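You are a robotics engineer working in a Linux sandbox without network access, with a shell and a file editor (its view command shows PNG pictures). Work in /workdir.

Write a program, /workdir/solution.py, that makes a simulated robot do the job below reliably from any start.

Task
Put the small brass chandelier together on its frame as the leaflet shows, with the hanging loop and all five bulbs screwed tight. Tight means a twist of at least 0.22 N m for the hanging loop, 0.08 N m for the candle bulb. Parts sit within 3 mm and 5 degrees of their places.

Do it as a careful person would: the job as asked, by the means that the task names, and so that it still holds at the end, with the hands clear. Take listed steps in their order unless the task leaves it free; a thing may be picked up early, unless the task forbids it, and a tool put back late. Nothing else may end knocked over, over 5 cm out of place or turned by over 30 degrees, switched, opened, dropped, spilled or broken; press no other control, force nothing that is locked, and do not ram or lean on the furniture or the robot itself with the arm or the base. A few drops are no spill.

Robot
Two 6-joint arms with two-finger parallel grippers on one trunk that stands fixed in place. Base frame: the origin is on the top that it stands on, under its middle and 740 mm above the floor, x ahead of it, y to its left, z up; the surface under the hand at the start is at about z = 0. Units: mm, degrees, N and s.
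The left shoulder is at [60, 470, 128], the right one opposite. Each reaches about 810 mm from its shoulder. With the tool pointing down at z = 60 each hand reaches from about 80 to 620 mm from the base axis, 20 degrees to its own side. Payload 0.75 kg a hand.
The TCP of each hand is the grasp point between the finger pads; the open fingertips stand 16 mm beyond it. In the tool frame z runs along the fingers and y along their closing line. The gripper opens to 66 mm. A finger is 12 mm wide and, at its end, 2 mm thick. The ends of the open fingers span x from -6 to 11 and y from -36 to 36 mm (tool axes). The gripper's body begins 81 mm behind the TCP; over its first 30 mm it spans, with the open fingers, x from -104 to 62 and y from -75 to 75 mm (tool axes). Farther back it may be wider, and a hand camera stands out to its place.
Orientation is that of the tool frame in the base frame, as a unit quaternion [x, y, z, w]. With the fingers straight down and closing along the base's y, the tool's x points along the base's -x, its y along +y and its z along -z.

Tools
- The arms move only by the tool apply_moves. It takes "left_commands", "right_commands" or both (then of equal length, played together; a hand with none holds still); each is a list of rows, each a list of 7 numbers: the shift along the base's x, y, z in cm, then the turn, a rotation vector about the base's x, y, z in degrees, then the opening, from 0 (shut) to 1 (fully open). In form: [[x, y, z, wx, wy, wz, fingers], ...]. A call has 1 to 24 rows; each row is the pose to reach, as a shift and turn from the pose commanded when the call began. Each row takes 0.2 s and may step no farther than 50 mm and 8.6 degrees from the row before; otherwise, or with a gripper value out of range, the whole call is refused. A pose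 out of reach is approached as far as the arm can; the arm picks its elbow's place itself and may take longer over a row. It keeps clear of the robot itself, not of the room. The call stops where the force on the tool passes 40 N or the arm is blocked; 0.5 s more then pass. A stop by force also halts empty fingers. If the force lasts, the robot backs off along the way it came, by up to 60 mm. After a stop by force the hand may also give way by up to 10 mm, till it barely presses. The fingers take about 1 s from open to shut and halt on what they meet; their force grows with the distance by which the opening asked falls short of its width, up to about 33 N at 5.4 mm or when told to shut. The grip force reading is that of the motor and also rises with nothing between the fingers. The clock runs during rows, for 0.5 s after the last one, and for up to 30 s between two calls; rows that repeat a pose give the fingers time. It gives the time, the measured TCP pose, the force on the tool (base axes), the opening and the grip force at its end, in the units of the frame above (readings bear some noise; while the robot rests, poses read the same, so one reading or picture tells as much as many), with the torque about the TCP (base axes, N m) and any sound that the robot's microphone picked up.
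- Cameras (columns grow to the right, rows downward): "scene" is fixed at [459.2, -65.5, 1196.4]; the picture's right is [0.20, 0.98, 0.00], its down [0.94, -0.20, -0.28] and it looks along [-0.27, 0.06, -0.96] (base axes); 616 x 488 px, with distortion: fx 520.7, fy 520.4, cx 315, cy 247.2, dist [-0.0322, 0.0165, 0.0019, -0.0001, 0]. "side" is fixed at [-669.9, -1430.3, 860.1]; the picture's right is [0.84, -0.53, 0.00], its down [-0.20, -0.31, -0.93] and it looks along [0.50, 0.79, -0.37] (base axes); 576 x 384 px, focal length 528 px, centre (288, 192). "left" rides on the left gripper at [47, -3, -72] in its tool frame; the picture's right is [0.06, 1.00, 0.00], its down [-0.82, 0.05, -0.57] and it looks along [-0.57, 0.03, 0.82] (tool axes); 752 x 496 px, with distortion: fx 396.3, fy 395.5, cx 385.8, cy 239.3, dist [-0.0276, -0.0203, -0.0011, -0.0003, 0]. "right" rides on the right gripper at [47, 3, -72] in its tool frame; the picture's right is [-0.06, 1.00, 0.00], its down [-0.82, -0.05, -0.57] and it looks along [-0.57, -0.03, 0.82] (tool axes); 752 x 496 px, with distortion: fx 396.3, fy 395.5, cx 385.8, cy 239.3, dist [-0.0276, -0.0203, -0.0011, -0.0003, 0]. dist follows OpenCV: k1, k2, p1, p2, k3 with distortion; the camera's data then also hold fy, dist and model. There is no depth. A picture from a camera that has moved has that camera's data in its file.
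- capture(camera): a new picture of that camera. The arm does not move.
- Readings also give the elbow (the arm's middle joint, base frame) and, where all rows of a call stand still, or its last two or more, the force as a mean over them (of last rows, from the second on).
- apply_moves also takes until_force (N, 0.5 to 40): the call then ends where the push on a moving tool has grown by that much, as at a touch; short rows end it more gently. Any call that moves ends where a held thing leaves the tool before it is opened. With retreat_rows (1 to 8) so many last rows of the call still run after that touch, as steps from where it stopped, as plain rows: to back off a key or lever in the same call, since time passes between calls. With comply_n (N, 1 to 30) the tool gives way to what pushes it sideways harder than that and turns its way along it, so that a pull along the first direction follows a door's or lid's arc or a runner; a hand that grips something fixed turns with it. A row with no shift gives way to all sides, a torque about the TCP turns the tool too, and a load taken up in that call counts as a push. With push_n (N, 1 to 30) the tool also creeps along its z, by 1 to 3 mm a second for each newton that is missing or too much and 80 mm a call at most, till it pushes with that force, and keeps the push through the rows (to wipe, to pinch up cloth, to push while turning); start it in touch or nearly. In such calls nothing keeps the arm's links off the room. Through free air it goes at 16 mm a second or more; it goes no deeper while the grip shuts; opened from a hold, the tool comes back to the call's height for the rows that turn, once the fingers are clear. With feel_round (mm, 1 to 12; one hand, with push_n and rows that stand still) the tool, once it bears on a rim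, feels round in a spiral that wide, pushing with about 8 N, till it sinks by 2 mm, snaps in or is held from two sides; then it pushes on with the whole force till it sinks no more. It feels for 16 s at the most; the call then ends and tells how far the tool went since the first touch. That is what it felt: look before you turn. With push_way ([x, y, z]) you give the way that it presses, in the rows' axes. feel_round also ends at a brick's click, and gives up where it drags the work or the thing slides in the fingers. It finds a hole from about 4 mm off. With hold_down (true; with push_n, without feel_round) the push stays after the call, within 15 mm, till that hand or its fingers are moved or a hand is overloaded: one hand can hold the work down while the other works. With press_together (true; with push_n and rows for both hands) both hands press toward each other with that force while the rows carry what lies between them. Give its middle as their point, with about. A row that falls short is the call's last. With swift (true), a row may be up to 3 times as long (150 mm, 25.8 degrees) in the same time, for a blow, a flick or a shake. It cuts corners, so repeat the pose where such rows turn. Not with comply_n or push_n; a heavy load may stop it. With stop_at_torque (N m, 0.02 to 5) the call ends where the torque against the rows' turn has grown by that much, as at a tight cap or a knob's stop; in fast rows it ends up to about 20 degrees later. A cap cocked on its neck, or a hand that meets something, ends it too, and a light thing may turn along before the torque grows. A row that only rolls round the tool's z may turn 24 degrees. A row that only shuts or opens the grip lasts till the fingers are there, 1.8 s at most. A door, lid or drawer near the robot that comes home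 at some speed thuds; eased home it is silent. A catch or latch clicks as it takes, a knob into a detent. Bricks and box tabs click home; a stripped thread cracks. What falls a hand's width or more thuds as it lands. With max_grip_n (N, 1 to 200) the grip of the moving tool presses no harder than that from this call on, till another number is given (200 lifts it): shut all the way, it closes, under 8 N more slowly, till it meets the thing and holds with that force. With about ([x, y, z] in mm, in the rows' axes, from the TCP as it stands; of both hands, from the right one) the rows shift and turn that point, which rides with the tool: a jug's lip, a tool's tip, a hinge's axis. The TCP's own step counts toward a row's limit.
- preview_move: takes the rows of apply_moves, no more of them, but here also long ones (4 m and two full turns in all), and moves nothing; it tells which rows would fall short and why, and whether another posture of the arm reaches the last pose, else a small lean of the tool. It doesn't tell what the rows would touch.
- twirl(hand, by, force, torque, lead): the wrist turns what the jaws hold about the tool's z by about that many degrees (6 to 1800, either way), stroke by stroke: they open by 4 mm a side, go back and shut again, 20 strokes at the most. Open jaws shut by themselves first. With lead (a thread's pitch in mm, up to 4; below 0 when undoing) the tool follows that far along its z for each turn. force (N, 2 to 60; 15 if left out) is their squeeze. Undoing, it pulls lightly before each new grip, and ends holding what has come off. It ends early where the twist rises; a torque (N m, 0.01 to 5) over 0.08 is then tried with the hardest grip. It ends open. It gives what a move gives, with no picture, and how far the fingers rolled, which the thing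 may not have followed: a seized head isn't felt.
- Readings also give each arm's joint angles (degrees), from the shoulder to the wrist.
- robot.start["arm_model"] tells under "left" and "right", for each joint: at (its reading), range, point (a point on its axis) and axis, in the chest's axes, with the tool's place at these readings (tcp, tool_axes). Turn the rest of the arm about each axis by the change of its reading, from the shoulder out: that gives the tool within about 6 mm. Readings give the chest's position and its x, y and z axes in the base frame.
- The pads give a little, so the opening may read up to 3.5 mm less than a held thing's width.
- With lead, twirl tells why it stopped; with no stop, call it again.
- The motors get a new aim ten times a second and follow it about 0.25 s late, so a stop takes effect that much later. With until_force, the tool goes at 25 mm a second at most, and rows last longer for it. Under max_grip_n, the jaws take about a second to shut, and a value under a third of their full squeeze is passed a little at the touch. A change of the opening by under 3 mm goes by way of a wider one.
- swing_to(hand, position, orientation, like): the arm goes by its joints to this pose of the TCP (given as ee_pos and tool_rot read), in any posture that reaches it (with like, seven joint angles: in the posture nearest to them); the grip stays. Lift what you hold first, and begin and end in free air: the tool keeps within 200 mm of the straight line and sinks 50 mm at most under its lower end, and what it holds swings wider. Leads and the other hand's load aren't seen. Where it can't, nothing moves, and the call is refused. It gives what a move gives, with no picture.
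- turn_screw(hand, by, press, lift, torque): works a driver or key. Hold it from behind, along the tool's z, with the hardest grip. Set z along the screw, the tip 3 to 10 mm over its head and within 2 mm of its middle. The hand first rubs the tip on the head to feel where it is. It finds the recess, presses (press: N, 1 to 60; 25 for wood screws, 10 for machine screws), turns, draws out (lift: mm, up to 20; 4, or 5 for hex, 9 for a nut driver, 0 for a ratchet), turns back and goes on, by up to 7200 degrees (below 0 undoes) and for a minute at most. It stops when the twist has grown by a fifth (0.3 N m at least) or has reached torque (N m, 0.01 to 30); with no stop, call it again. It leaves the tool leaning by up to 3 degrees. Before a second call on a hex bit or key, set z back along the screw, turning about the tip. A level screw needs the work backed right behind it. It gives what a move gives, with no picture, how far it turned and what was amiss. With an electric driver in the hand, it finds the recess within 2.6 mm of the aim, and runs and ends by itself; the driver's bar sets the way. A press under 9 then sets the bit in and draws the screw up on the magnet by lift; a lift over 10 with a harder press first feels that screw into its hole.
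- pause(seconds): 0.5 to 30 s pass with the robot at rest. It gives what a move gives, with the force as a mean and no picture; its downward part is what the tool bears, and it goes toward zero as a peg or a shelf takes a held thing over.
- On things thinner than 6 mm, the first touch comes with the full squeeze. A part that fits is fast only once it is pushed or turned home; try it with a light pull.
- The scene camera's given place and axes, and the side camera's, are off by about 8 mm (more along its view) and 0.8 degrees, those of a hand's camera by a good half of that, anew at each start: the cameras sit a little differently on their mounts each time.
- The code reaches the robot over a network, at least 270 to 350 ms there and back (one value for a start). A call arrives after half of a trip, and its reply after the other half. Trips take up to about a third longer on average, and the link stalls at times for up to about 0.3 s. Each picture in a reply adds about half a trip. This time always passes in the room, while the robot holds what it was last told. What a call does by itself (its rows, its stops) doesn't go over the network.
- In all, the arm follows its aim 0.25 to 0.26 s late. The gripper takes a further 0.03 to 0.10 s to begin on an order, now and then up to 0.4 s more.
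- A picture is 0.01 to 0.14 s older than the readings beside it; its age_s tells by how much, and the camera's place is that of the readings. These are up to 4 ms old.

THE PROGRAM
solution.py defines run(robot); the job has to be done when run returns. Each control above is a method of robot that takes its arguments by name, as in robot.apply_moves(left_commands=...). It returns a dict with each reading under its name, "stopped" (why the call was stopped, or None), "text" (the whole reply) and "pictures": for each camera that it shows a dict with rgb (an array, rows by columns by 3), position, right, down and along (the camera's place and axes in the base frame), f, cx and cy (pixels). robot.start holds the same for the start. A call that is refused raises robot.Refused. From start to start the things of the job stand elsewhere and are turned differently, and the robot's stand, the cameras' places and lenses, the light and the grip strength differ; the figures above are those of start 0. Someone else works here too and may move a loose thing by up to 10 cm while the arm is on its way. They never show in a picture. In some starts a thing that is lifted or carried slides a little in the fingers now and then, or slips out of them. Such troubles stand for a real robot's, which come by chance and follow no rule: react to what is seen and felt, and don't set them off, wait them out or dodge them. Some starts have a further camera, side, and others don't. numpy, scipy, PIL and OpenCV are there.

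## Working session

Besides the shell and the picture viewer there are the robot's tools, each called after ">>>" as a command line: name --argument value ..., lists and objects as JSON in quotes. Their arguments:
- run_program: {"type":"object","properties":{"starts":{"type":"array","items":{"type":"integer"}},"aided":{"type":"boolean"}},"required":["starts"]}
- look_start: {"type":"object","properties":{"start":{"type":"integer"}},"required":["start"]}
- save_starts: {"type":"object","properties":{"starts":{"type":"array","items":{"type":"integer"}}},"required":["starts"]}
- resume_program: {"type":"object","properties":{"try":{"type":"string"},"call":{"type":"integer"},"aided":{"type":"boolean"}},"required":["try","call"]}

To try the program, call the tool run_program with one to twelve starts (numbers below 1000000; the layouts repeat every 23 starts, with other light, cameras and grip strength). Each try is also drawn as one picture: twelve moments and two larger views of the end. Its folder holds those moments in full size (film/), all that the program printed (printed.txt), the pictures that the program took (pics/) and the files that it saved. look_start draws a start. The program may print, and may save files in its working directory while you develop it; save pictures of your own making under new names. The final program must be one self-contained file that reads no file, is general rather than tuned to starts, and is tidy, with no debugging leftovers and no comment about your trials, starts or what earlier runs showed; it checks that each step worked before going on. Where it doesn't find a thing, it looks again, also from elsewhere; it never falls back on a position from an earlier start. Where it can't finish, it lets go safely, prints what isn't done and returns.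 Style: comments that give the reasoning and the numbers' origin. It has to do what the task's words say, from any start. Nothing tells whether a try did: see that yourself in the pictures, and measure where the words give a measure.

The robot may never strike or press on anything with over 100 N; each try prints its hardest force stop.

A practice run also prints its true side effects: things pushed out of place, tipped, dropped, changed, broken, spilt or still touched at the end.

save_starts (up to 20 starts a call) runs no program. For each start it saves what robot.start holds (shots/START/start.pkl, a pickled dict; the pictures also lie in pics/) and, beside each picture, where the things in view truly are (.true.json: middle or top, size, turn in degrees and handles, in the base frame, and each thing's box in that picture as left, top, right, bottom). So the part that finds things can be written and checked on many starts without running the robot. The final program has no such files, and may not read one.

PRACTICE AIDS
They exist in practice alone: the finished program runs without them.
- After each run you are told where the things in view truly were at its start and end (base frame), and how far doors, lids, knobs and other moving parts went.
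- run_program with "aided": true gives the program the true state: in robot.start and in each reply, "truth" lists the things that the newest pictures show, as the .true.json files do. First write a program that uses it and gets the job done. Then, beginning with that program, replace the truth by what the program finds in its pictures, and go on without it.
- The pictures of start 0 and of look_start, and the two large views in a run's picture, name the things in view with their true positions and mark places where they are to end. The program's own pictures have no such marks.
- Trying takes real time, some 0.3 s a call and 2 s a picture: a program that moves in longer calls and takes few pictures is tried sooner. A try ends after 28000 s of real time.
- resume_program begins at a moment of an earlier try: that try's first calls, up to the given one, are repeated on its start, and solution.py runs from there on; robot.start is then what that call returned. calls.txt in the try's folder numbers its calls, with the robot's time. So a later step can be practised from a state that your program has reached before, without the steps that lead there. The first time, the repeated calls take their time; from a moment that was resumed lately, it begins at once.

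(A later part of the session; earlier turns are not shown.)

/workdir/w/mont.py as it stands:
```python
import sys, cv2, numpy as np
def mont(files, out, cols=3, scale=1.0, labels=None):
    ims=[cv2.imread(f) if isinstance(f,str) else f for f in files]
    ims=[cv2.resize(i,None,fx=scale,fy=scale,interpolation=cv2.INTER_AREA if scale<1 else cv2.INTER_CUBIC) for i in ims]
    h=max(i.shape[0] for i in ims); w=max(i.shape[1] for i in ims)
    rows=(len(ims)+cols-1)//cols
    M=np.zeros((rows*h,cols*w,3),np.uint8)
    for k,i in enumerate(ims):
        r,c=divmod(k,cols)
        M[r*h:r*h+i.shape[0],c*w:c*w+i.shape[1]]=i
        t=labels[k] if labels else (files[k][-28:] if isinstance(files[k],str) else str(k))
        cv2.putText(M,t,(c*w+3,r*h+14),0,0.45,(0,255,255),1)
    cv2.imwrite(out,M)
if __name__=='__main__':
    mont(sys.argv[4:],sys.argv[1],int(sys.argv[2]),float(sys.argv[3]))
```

View /workdir/w/a.png

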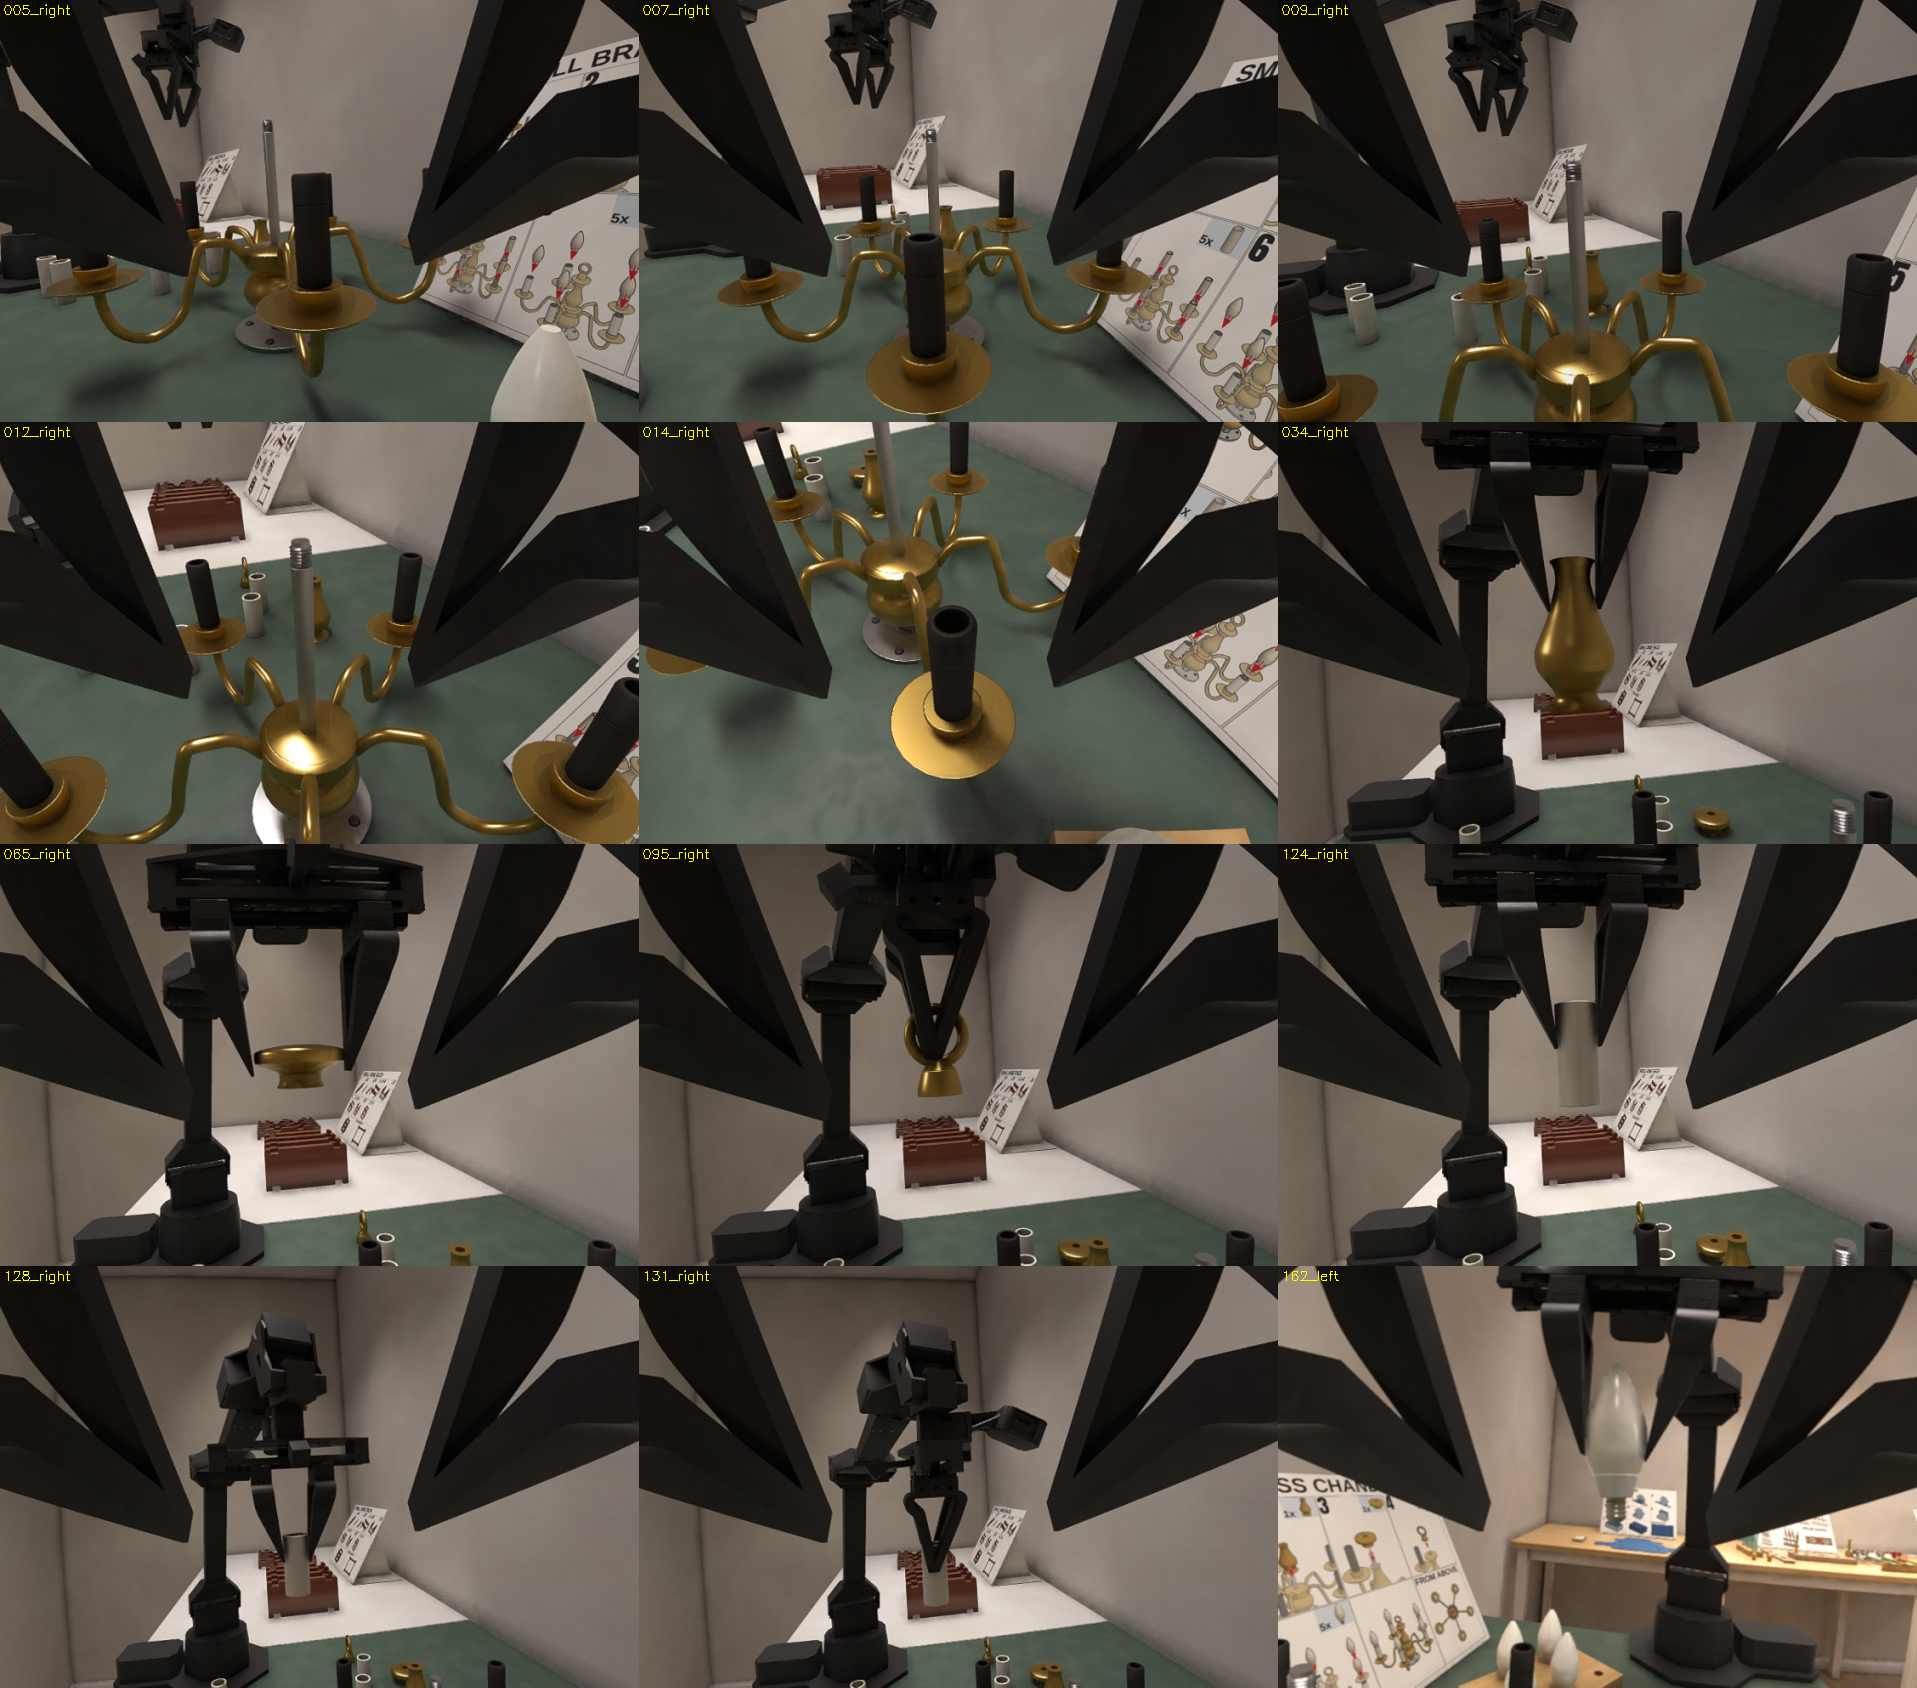

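View /workdir/w/b.png

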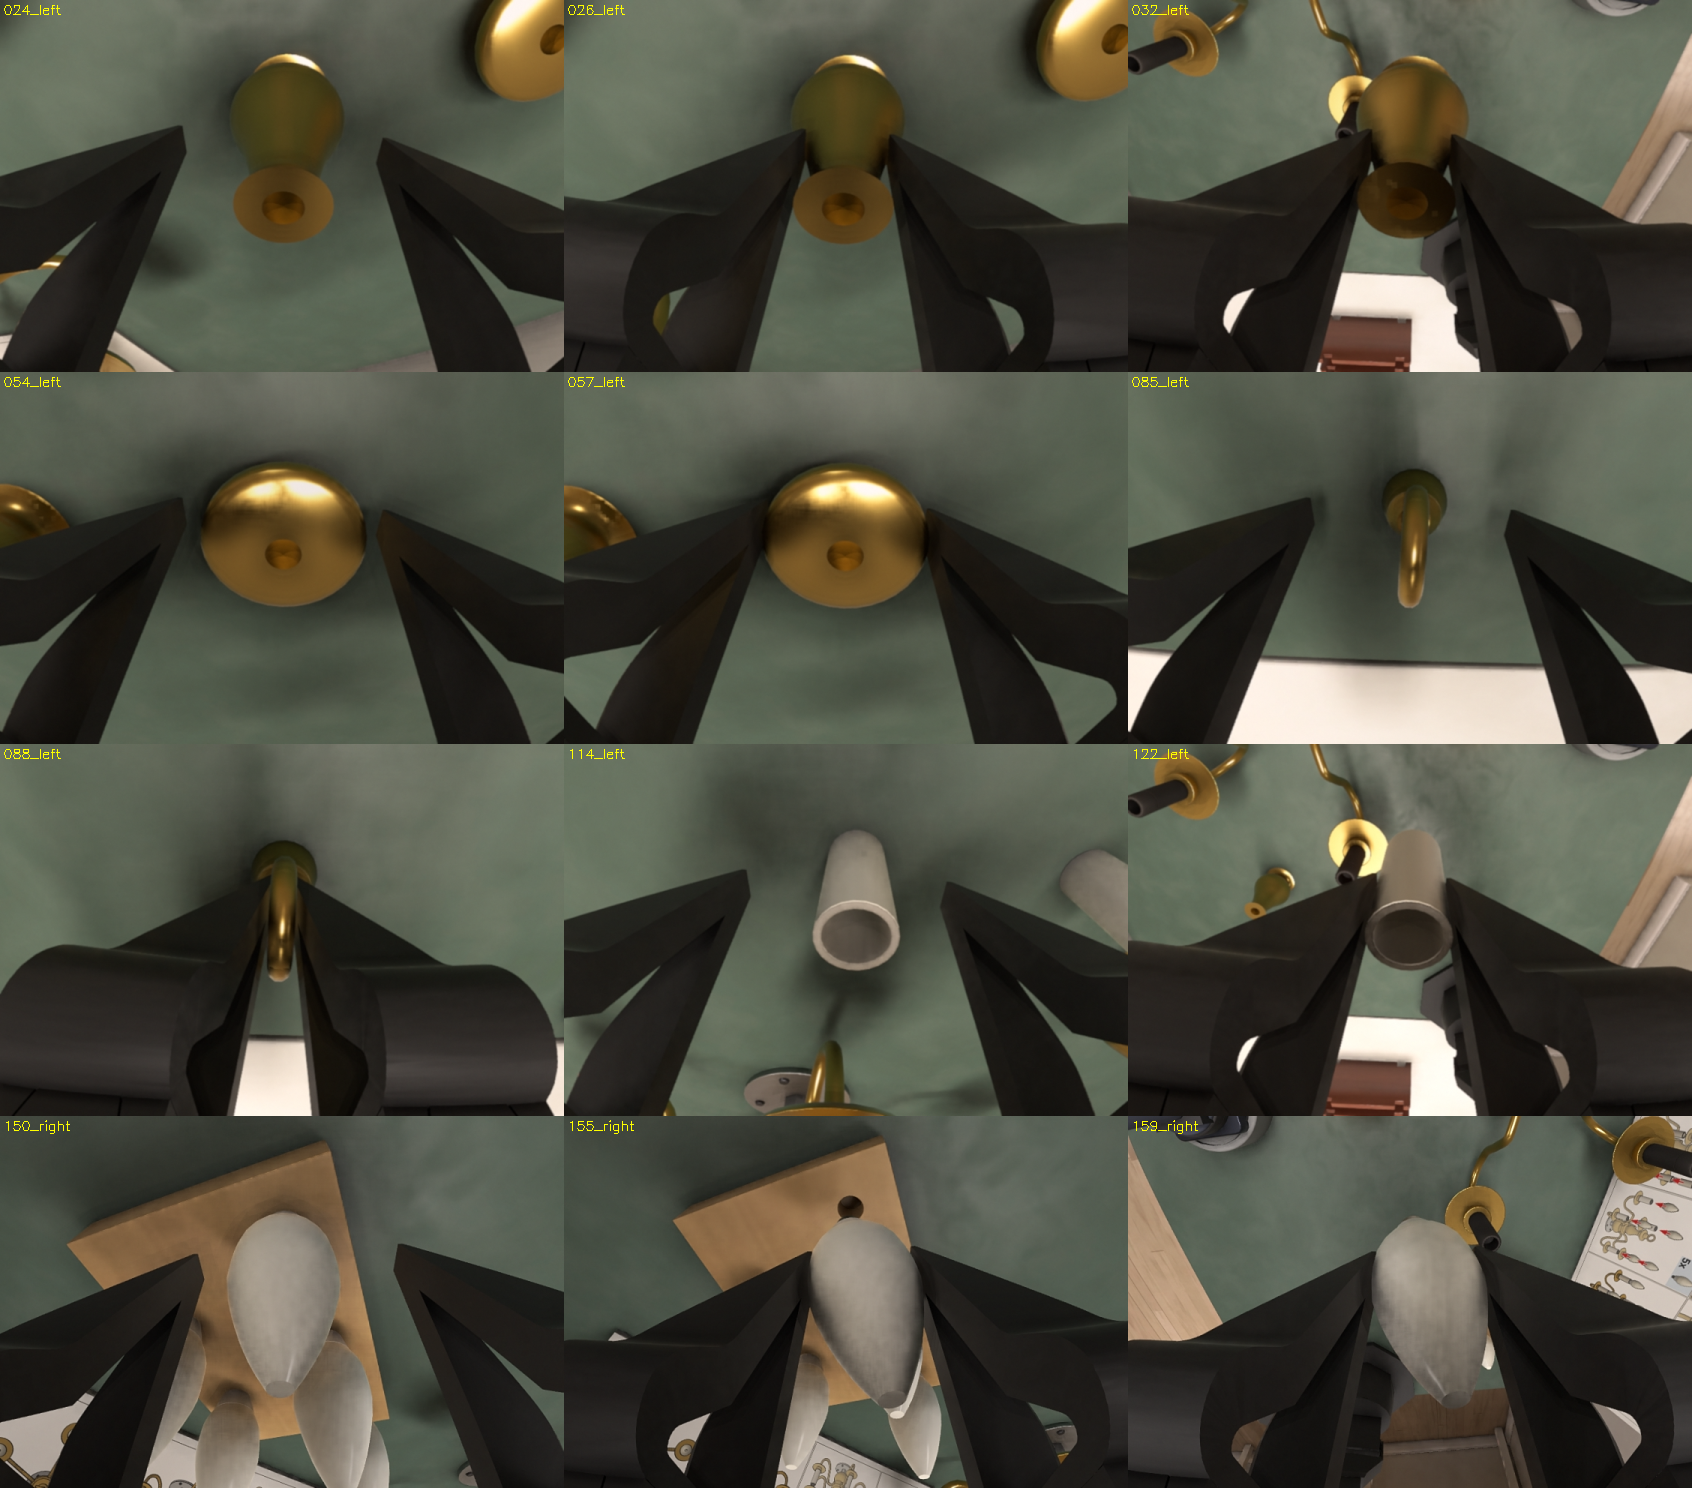

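```bash
cd /workdir; cat > w/rect.py <<'E'
import json,cv2,numpy as np,sys
sys.path.insert(0,'w')
from mont import mont
def load(f):
    c=json.load(open(f+'.json')); return c,cv2.imread(f+'.png')
def proj(c,X):
    R=np.array([c['right'],c['down'],c['along']]).T
    x=(X-c['position'])@R; x=x[...,:2]/x[...,2:]; r2=(x*x).sum(-1,keepdims=True); k=c['dist']
    x=x*(1+k[0]*r2+k[1]*r2*r2)
    return (x*[c['f'],c['fy']]+[c['cx'],c['cy']]).astype(np.float32)
def rect(f,P,w,z0,z1,s=8,gam=0.7):
    c,im=load(f); d=np.array(P)-c['position'][:2]; d/=np.linalg.norm(d); u=np.array([d[1],-d[0]])
    a,z=np.meshgrid(np.arange(-w,w,1/s),np.arange(z1,z0,-1/s))
    X=np.dstack([P[0]+a*u[0],P[1]+a*u[1],z]); m=proj(c,X)
    o=cv2.remap(im,m[...,0],m[...,1],cv2.INTER_CUBIC); o=(255*(o/255.)**gam).astype(np.uint8)
    for zz in range(int(z0)//10*10+10,int(z1),10):
        y=int((z1-zz)*s); cv2.line(o,(0,y),(14,y),(0,255,0)); cv2.putText(o,str(zz),(16,y+4),0,.4,(0,255,0))
    return o
if __name__=='__main__':
    D='runs/006_start16/pics/'
    ims=[rect(D+'034_right',(200,80),35,225,335),rect(D+'065_right',(200,80),35,250,360),rect(D+'095_right',(200,80),35,250,360),rect(D+'162_left',(200,-80),35,240,350),rect(D+'164_left',(200,-80),35,240,350),rect(D+'036_right',(200,80),35,225,335)]
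    mont(ims,'w/a.png',3,1)
E
python3 w/rect.py
```

```text
(no output)
```

View /workdir/w/a.png

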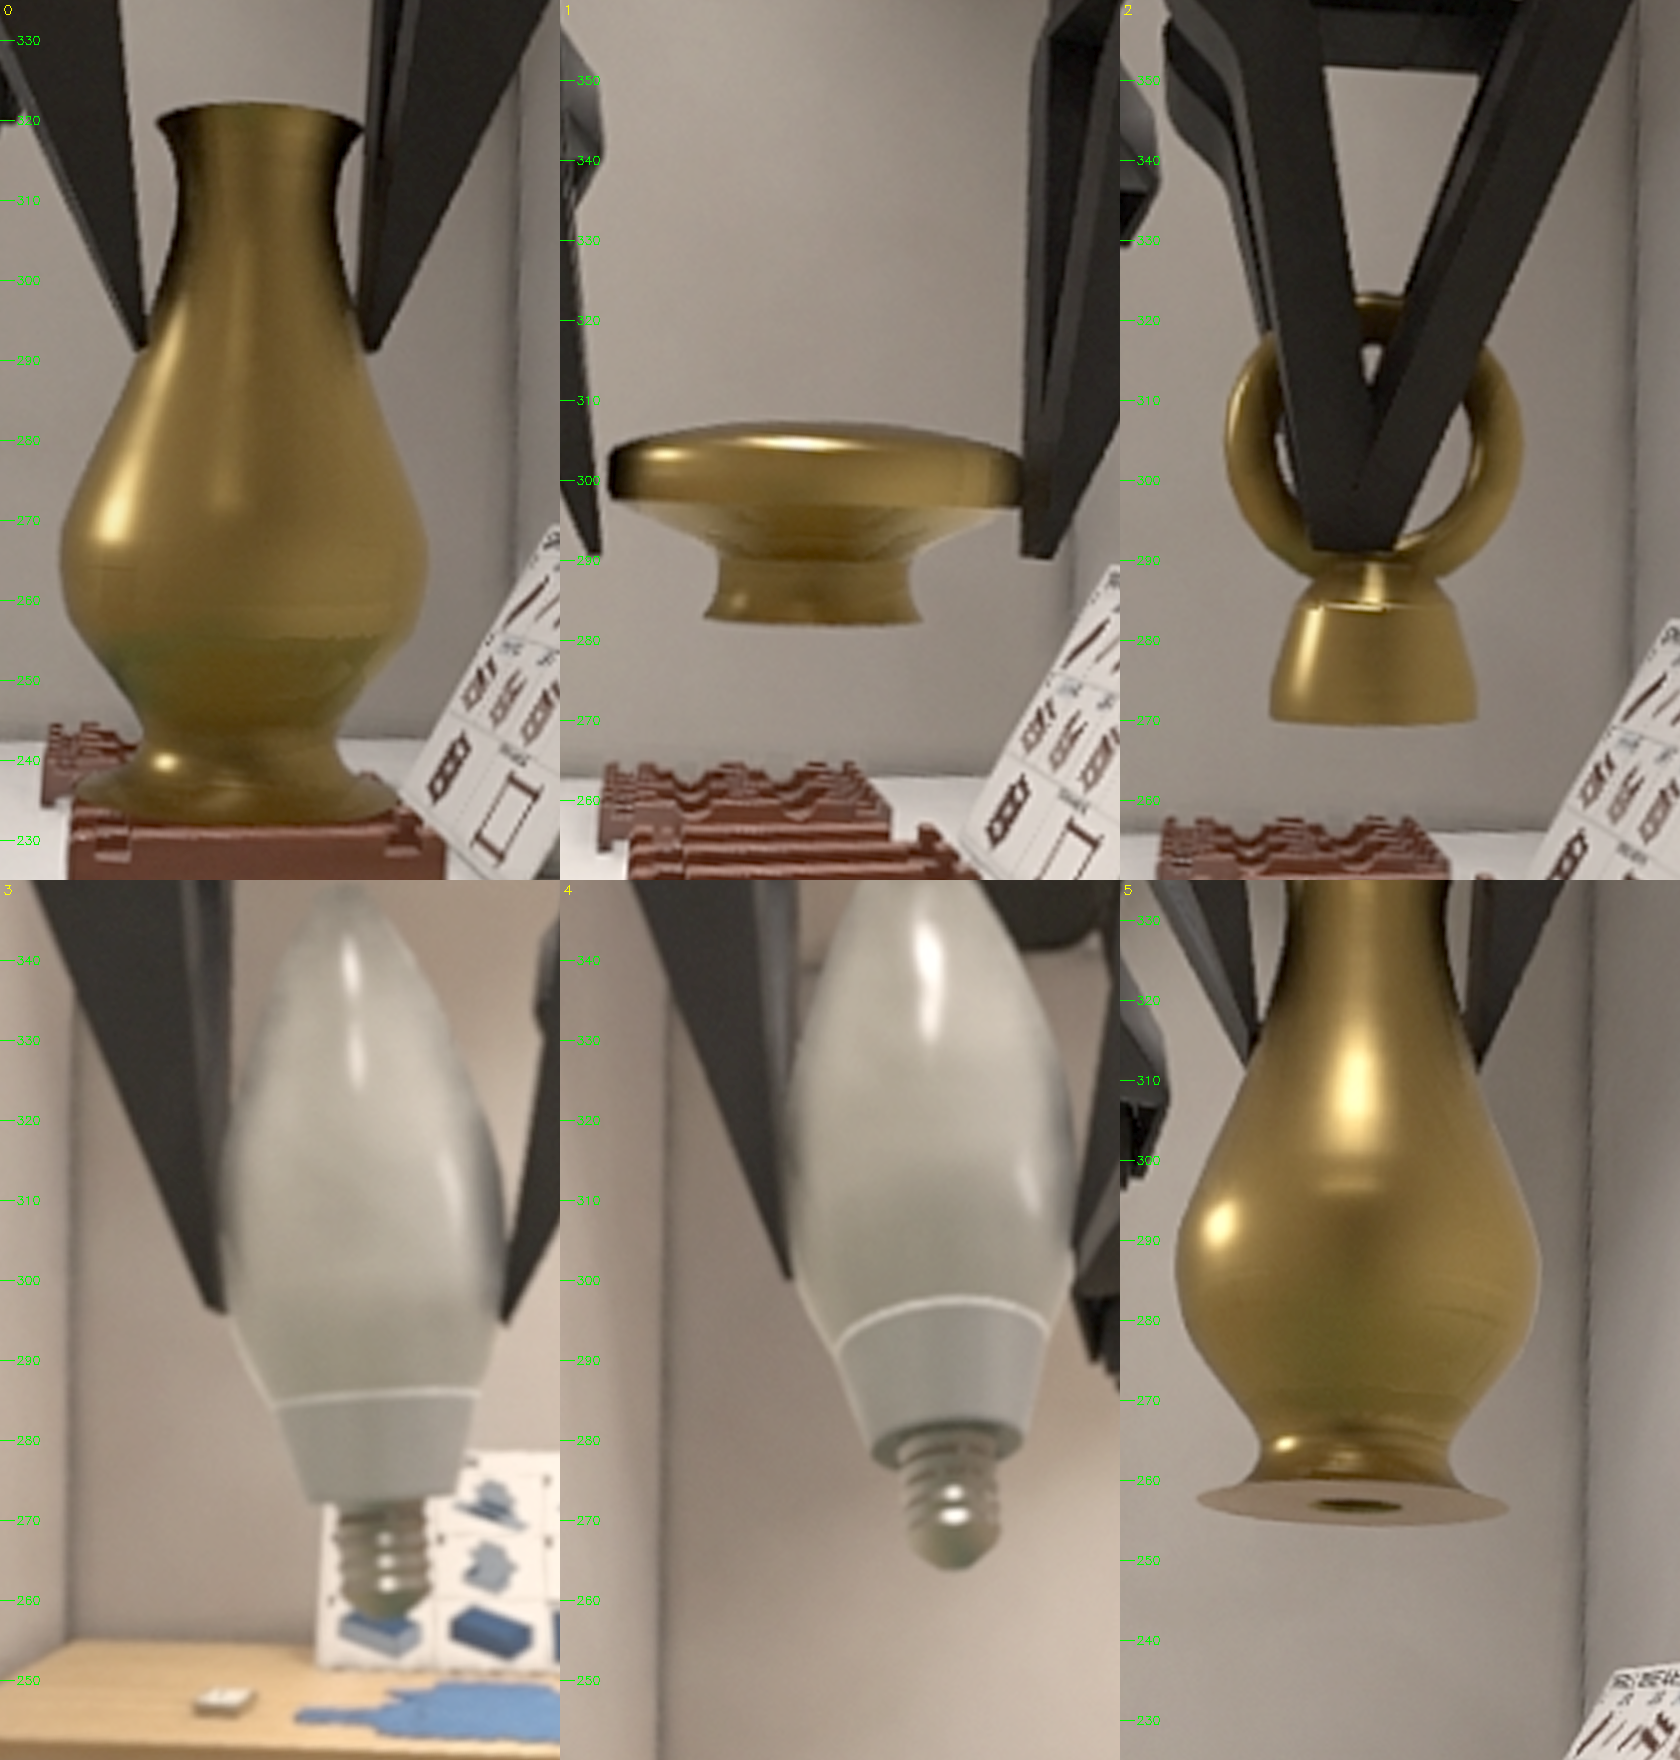

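```bash
cd /workdir; cat > w/vis.py <<'E'
import numpy as np, cv2, json
from scipy.spatial.transform import Rotation as Rot
def rotv(w): return cv2.Rodrigues(np.asarray(w,float))[0]
def rvec(R): return Rot.from_matrix(R).as_rotvec()
def rz(a): c,s=np.cos(a),np.sin(a); return np.array([[c,-s,0],[s,c,0],[0,0,1]])
def unit(v): return v/np.maximum(np.linalg.norm(v,axis=-1,keepdims=True),1e-9)
class Cam:
    def __init__(s,c,rgb):
        s.f=np.array([c['f'],c.get('fy',c['f'])]); s.c=np.array([c['cx'],c['cy']]); s.k=np.array(c.get('dist',np.zeros(5)),float)
        U,_,V=np.linalg.svd(np.array([c['right'],c['down'],c['along']]).T); s.R=U@V; s.C=np.array(c['position'],float)
        s.R0=s.R.copy(); s.C0=s.C.copy(); s.rgb=rgb; s.h,s.w=rgb.shape[:2]
        g=np.sqrt(rgb.astype(np.float32)+4)*16
        g=cv2.GaussianBlur(g,(0,0),0.7)
        r_,g_,b_=g[...,0],g[...,1],g[...,2]
        s.feat=np.dstack([(r_+g_+b_)/3,2.5*(r_-g_),1.5*(g_-b_)])
        s.mask=np.zeros((s.h,s.w),bool)
    def pix(s,x):
        u=x[...,:2]/np.maximum(x[...,2:],1e-3); r2=np.minimum((u*u).sum(-1,keepdims=True),2.0); k=s.k
        a,b=u[...,:1],u[...,1:]
        t=np.concatenate([2*k[2]*a*b+k[3]*(r2+2*a*a),k[2]*(r2+2*b*b)+2*k[3]*a*b],-1)
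        return (u*(1+k[0]*r2+k[1]*r2*r2+k[4]*r2**3)+t)*s.f+s.c
    def proj(s,X): return s.pix((X-s.C)@s.R)
def loadcam(f):
    return Cam(json.load(open(f+'.json')),cv2.imread(f+'.png')[...,::-1].copy())
def lathe_contour(prof,crease,c,step):
    """prof (n,2) r,z running from the bottom's axis round the outside to the top's axis. returns seg,t,phi,tangent,normal"""
    d=np.diff(prof,axis=0); ln=np.hypot(*d.T); n=np.c_[d[:,1],-d[:,0]]/ln[:,None]
    rho=np.hypot(c[0],c[1]); pc=np.arctan2(c[1],c[0])
    off=n[:,0]*prof[:-1,0]+n[:,1]*(prof[:-1,1]-c[2])
    out=[]
    for i in range(len(d)):
        if abs(n[i,0])*rho>abs(off[i]) and n[i,0]>0:
            m=max(1,int(round(ln[i]/step))); t=(np.arange(m)+.5)/m
            for sg in(-1,1):
                ph=pc+sg*np.arccos(off[i]/(n[i,0]*rho))
                out.append(np.c_[np.full(m,i),t,np.full(m,ph),np.tile([d[i,0]/ln[i],0,d[i,1]/ln[i],*n[i],0],(m,1))])
        if i>0 and prof[i,0]>0.5:
            m=max(10,int(2*np.pi*prof[i,0]/step)); ph=np.arange(m)*2*np.pi/m
            fa=n[i-1,0]*rho*np.cos(ph)>off[i-1]; fb=n[i,0]*rho*np.cos(ph)>off[i]
            convex=d[i-1,0]*d[i,1]-d[i-1,1]*d[i,0]>0
            sil=(fa!=fb)&convex; cr=fa&fb&(i in crease); k=sil|cr; m=k.sum()
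            nn=unit(n[i-1]+n[i])
            out.append(np.c_[np.full(m,i),np.zeros(m),pc+ph[k],np.tile([0,1,0,*nn],(m,1)),cr[k]])
    return np.vstack(out) if out else np.zeros((0,9))
def lathe_points(prof,K):
    i=K[:,0].astype(int); p=prof[i]+K[:,1:2]*(prof[i+1]-prof[i]); c,s=np.cos(K[:,2]),np.sin(K[:,2])
    X=np.c_[p[:,0]*c,p[:,0]*s,p[:,1]]
    T=np.c_[K[:,3]*c-K[:,4]*s,K[:,3]*s+K[:,4]*c,K[:,5]]
    N=np.c_[K[:,6]*c,K[:,6]*s,K[:,7]]
    return X,T,N
def lathe_hides(prof,X,c,margin=0.0):
    top=np.argmax(prof[:,1]); o=prof[:top+1]; z=np.maximum.accumulate(o[:,1])+1e-6*np.arange(len(o)); r=o[:,0]
    D=c-X; L=np.linalg.norm(D,axis=1); D=D/L[:,None]
    a=D[:,0]**2+D[:,1]**2+1e-9; b=X[:,0]*D[:,0]+X[:,1]*D[:,1]; cc=X[:,0]**2+X[:,1]**2-(r.max()+margin)**2
    q=np.sqrt(np.maximum(b*b-a*cc,0)); dz=np.where(abs(D[:,2])<1e-6,1e-6,D[:,2])
    t1=(z[0]-X[:,2])/dz; t2=(z[-1]-X[:,2])/dz
    lo=np.maximum(np.maximum((-b-q)/a,np.minimum(t1,t2)),0.5); hi=np.minimum(np.minimum((-b+q)/a,np.maximum(t1,t2)),L)
    k=np.flatnonzero(hi>lo); out=np.zeros(len(X),bool)
    if len(k):
        t=lo[k,None]+(hi-lo)[k,None]*np.linspace(0.02,0.98,20); P=X[k,None]+t[...,None]*D[k,None]
        out[k]=(np.hypot(P[...,0],P[...,1])<np.interp(P[...,2],z,r)+margin).any(1)
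    return out
def edge_normals(cam,X,T,N):
    u=cam.proj(X); t=unit(cam.proj(X+0.2*T)-u); n=np.c_[t[:,1],-t[:,0]]
    sg=np.sign(((cam.proj(X+0.2*N)-u)*n).sum(1)); sg[sg==0]=1
    return u,n*sg[:,None]
def profiles(cam,u,n,reach,img=None):
    s=np.arange(-reach-1,reach+1.01,0.5); t=np.c_[-n[:,1],n[:,0]]
    img=cam.feat if img is None else img
    P=0
    for o in(-1.2,0,1.2):
        m=(u[:,None]+s[None,:,None]*n[:,None]+o*t[:,None]).astype(np.float32)
        P=P+cv2.remap(img,m[...,0],m[...,1],cv2.INTER_LINEAR,borderMode=cv2.BORDER_REPLICATE)/3
    return s,P
def find_edges(cam,u,n,reach):
    s,P=profiles(cam,u,n,reach)
    G=np.linalg.norm(P[:,2:]-P[:,:-2],axis=2); s=s[1:-1]
    a,b,c=G[:,:-2],G[:,1:-1],G[:,2:]; s=s[1:-1]
    pk=(b>=a)&(b>c); sc=np.where(pk,b*np.exp(-0.5*(s/(0.7*reach))**2),0)
    j=sc.argmax(1); i=np.arange(len(u))
    d=s[j]+0.25*(a[i,j]-c[i,j])/np.minimum(a[i,j]-2*b[i,j]+c[i,j],-1e-6)
    return np.clip(d,-reach,reach),np.where(pk[i,j],b[i,j],0)
E
cat > w/rect2.py <<'E'
exec(open('w/rect.py').read().split("if __name__")[0])
D='runs/006_start16/pics/'
ims=[rect(D+'005_right',(253,-138),40,20,170,6),rect(D+'007_right',(300,0),150,-10,210,4)]
cv2.imwrite('w/a.png',np.hstack([ims[0][:880],ims[1]]))
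E
python3 w/rect2.py
```

```text
(no output)
```

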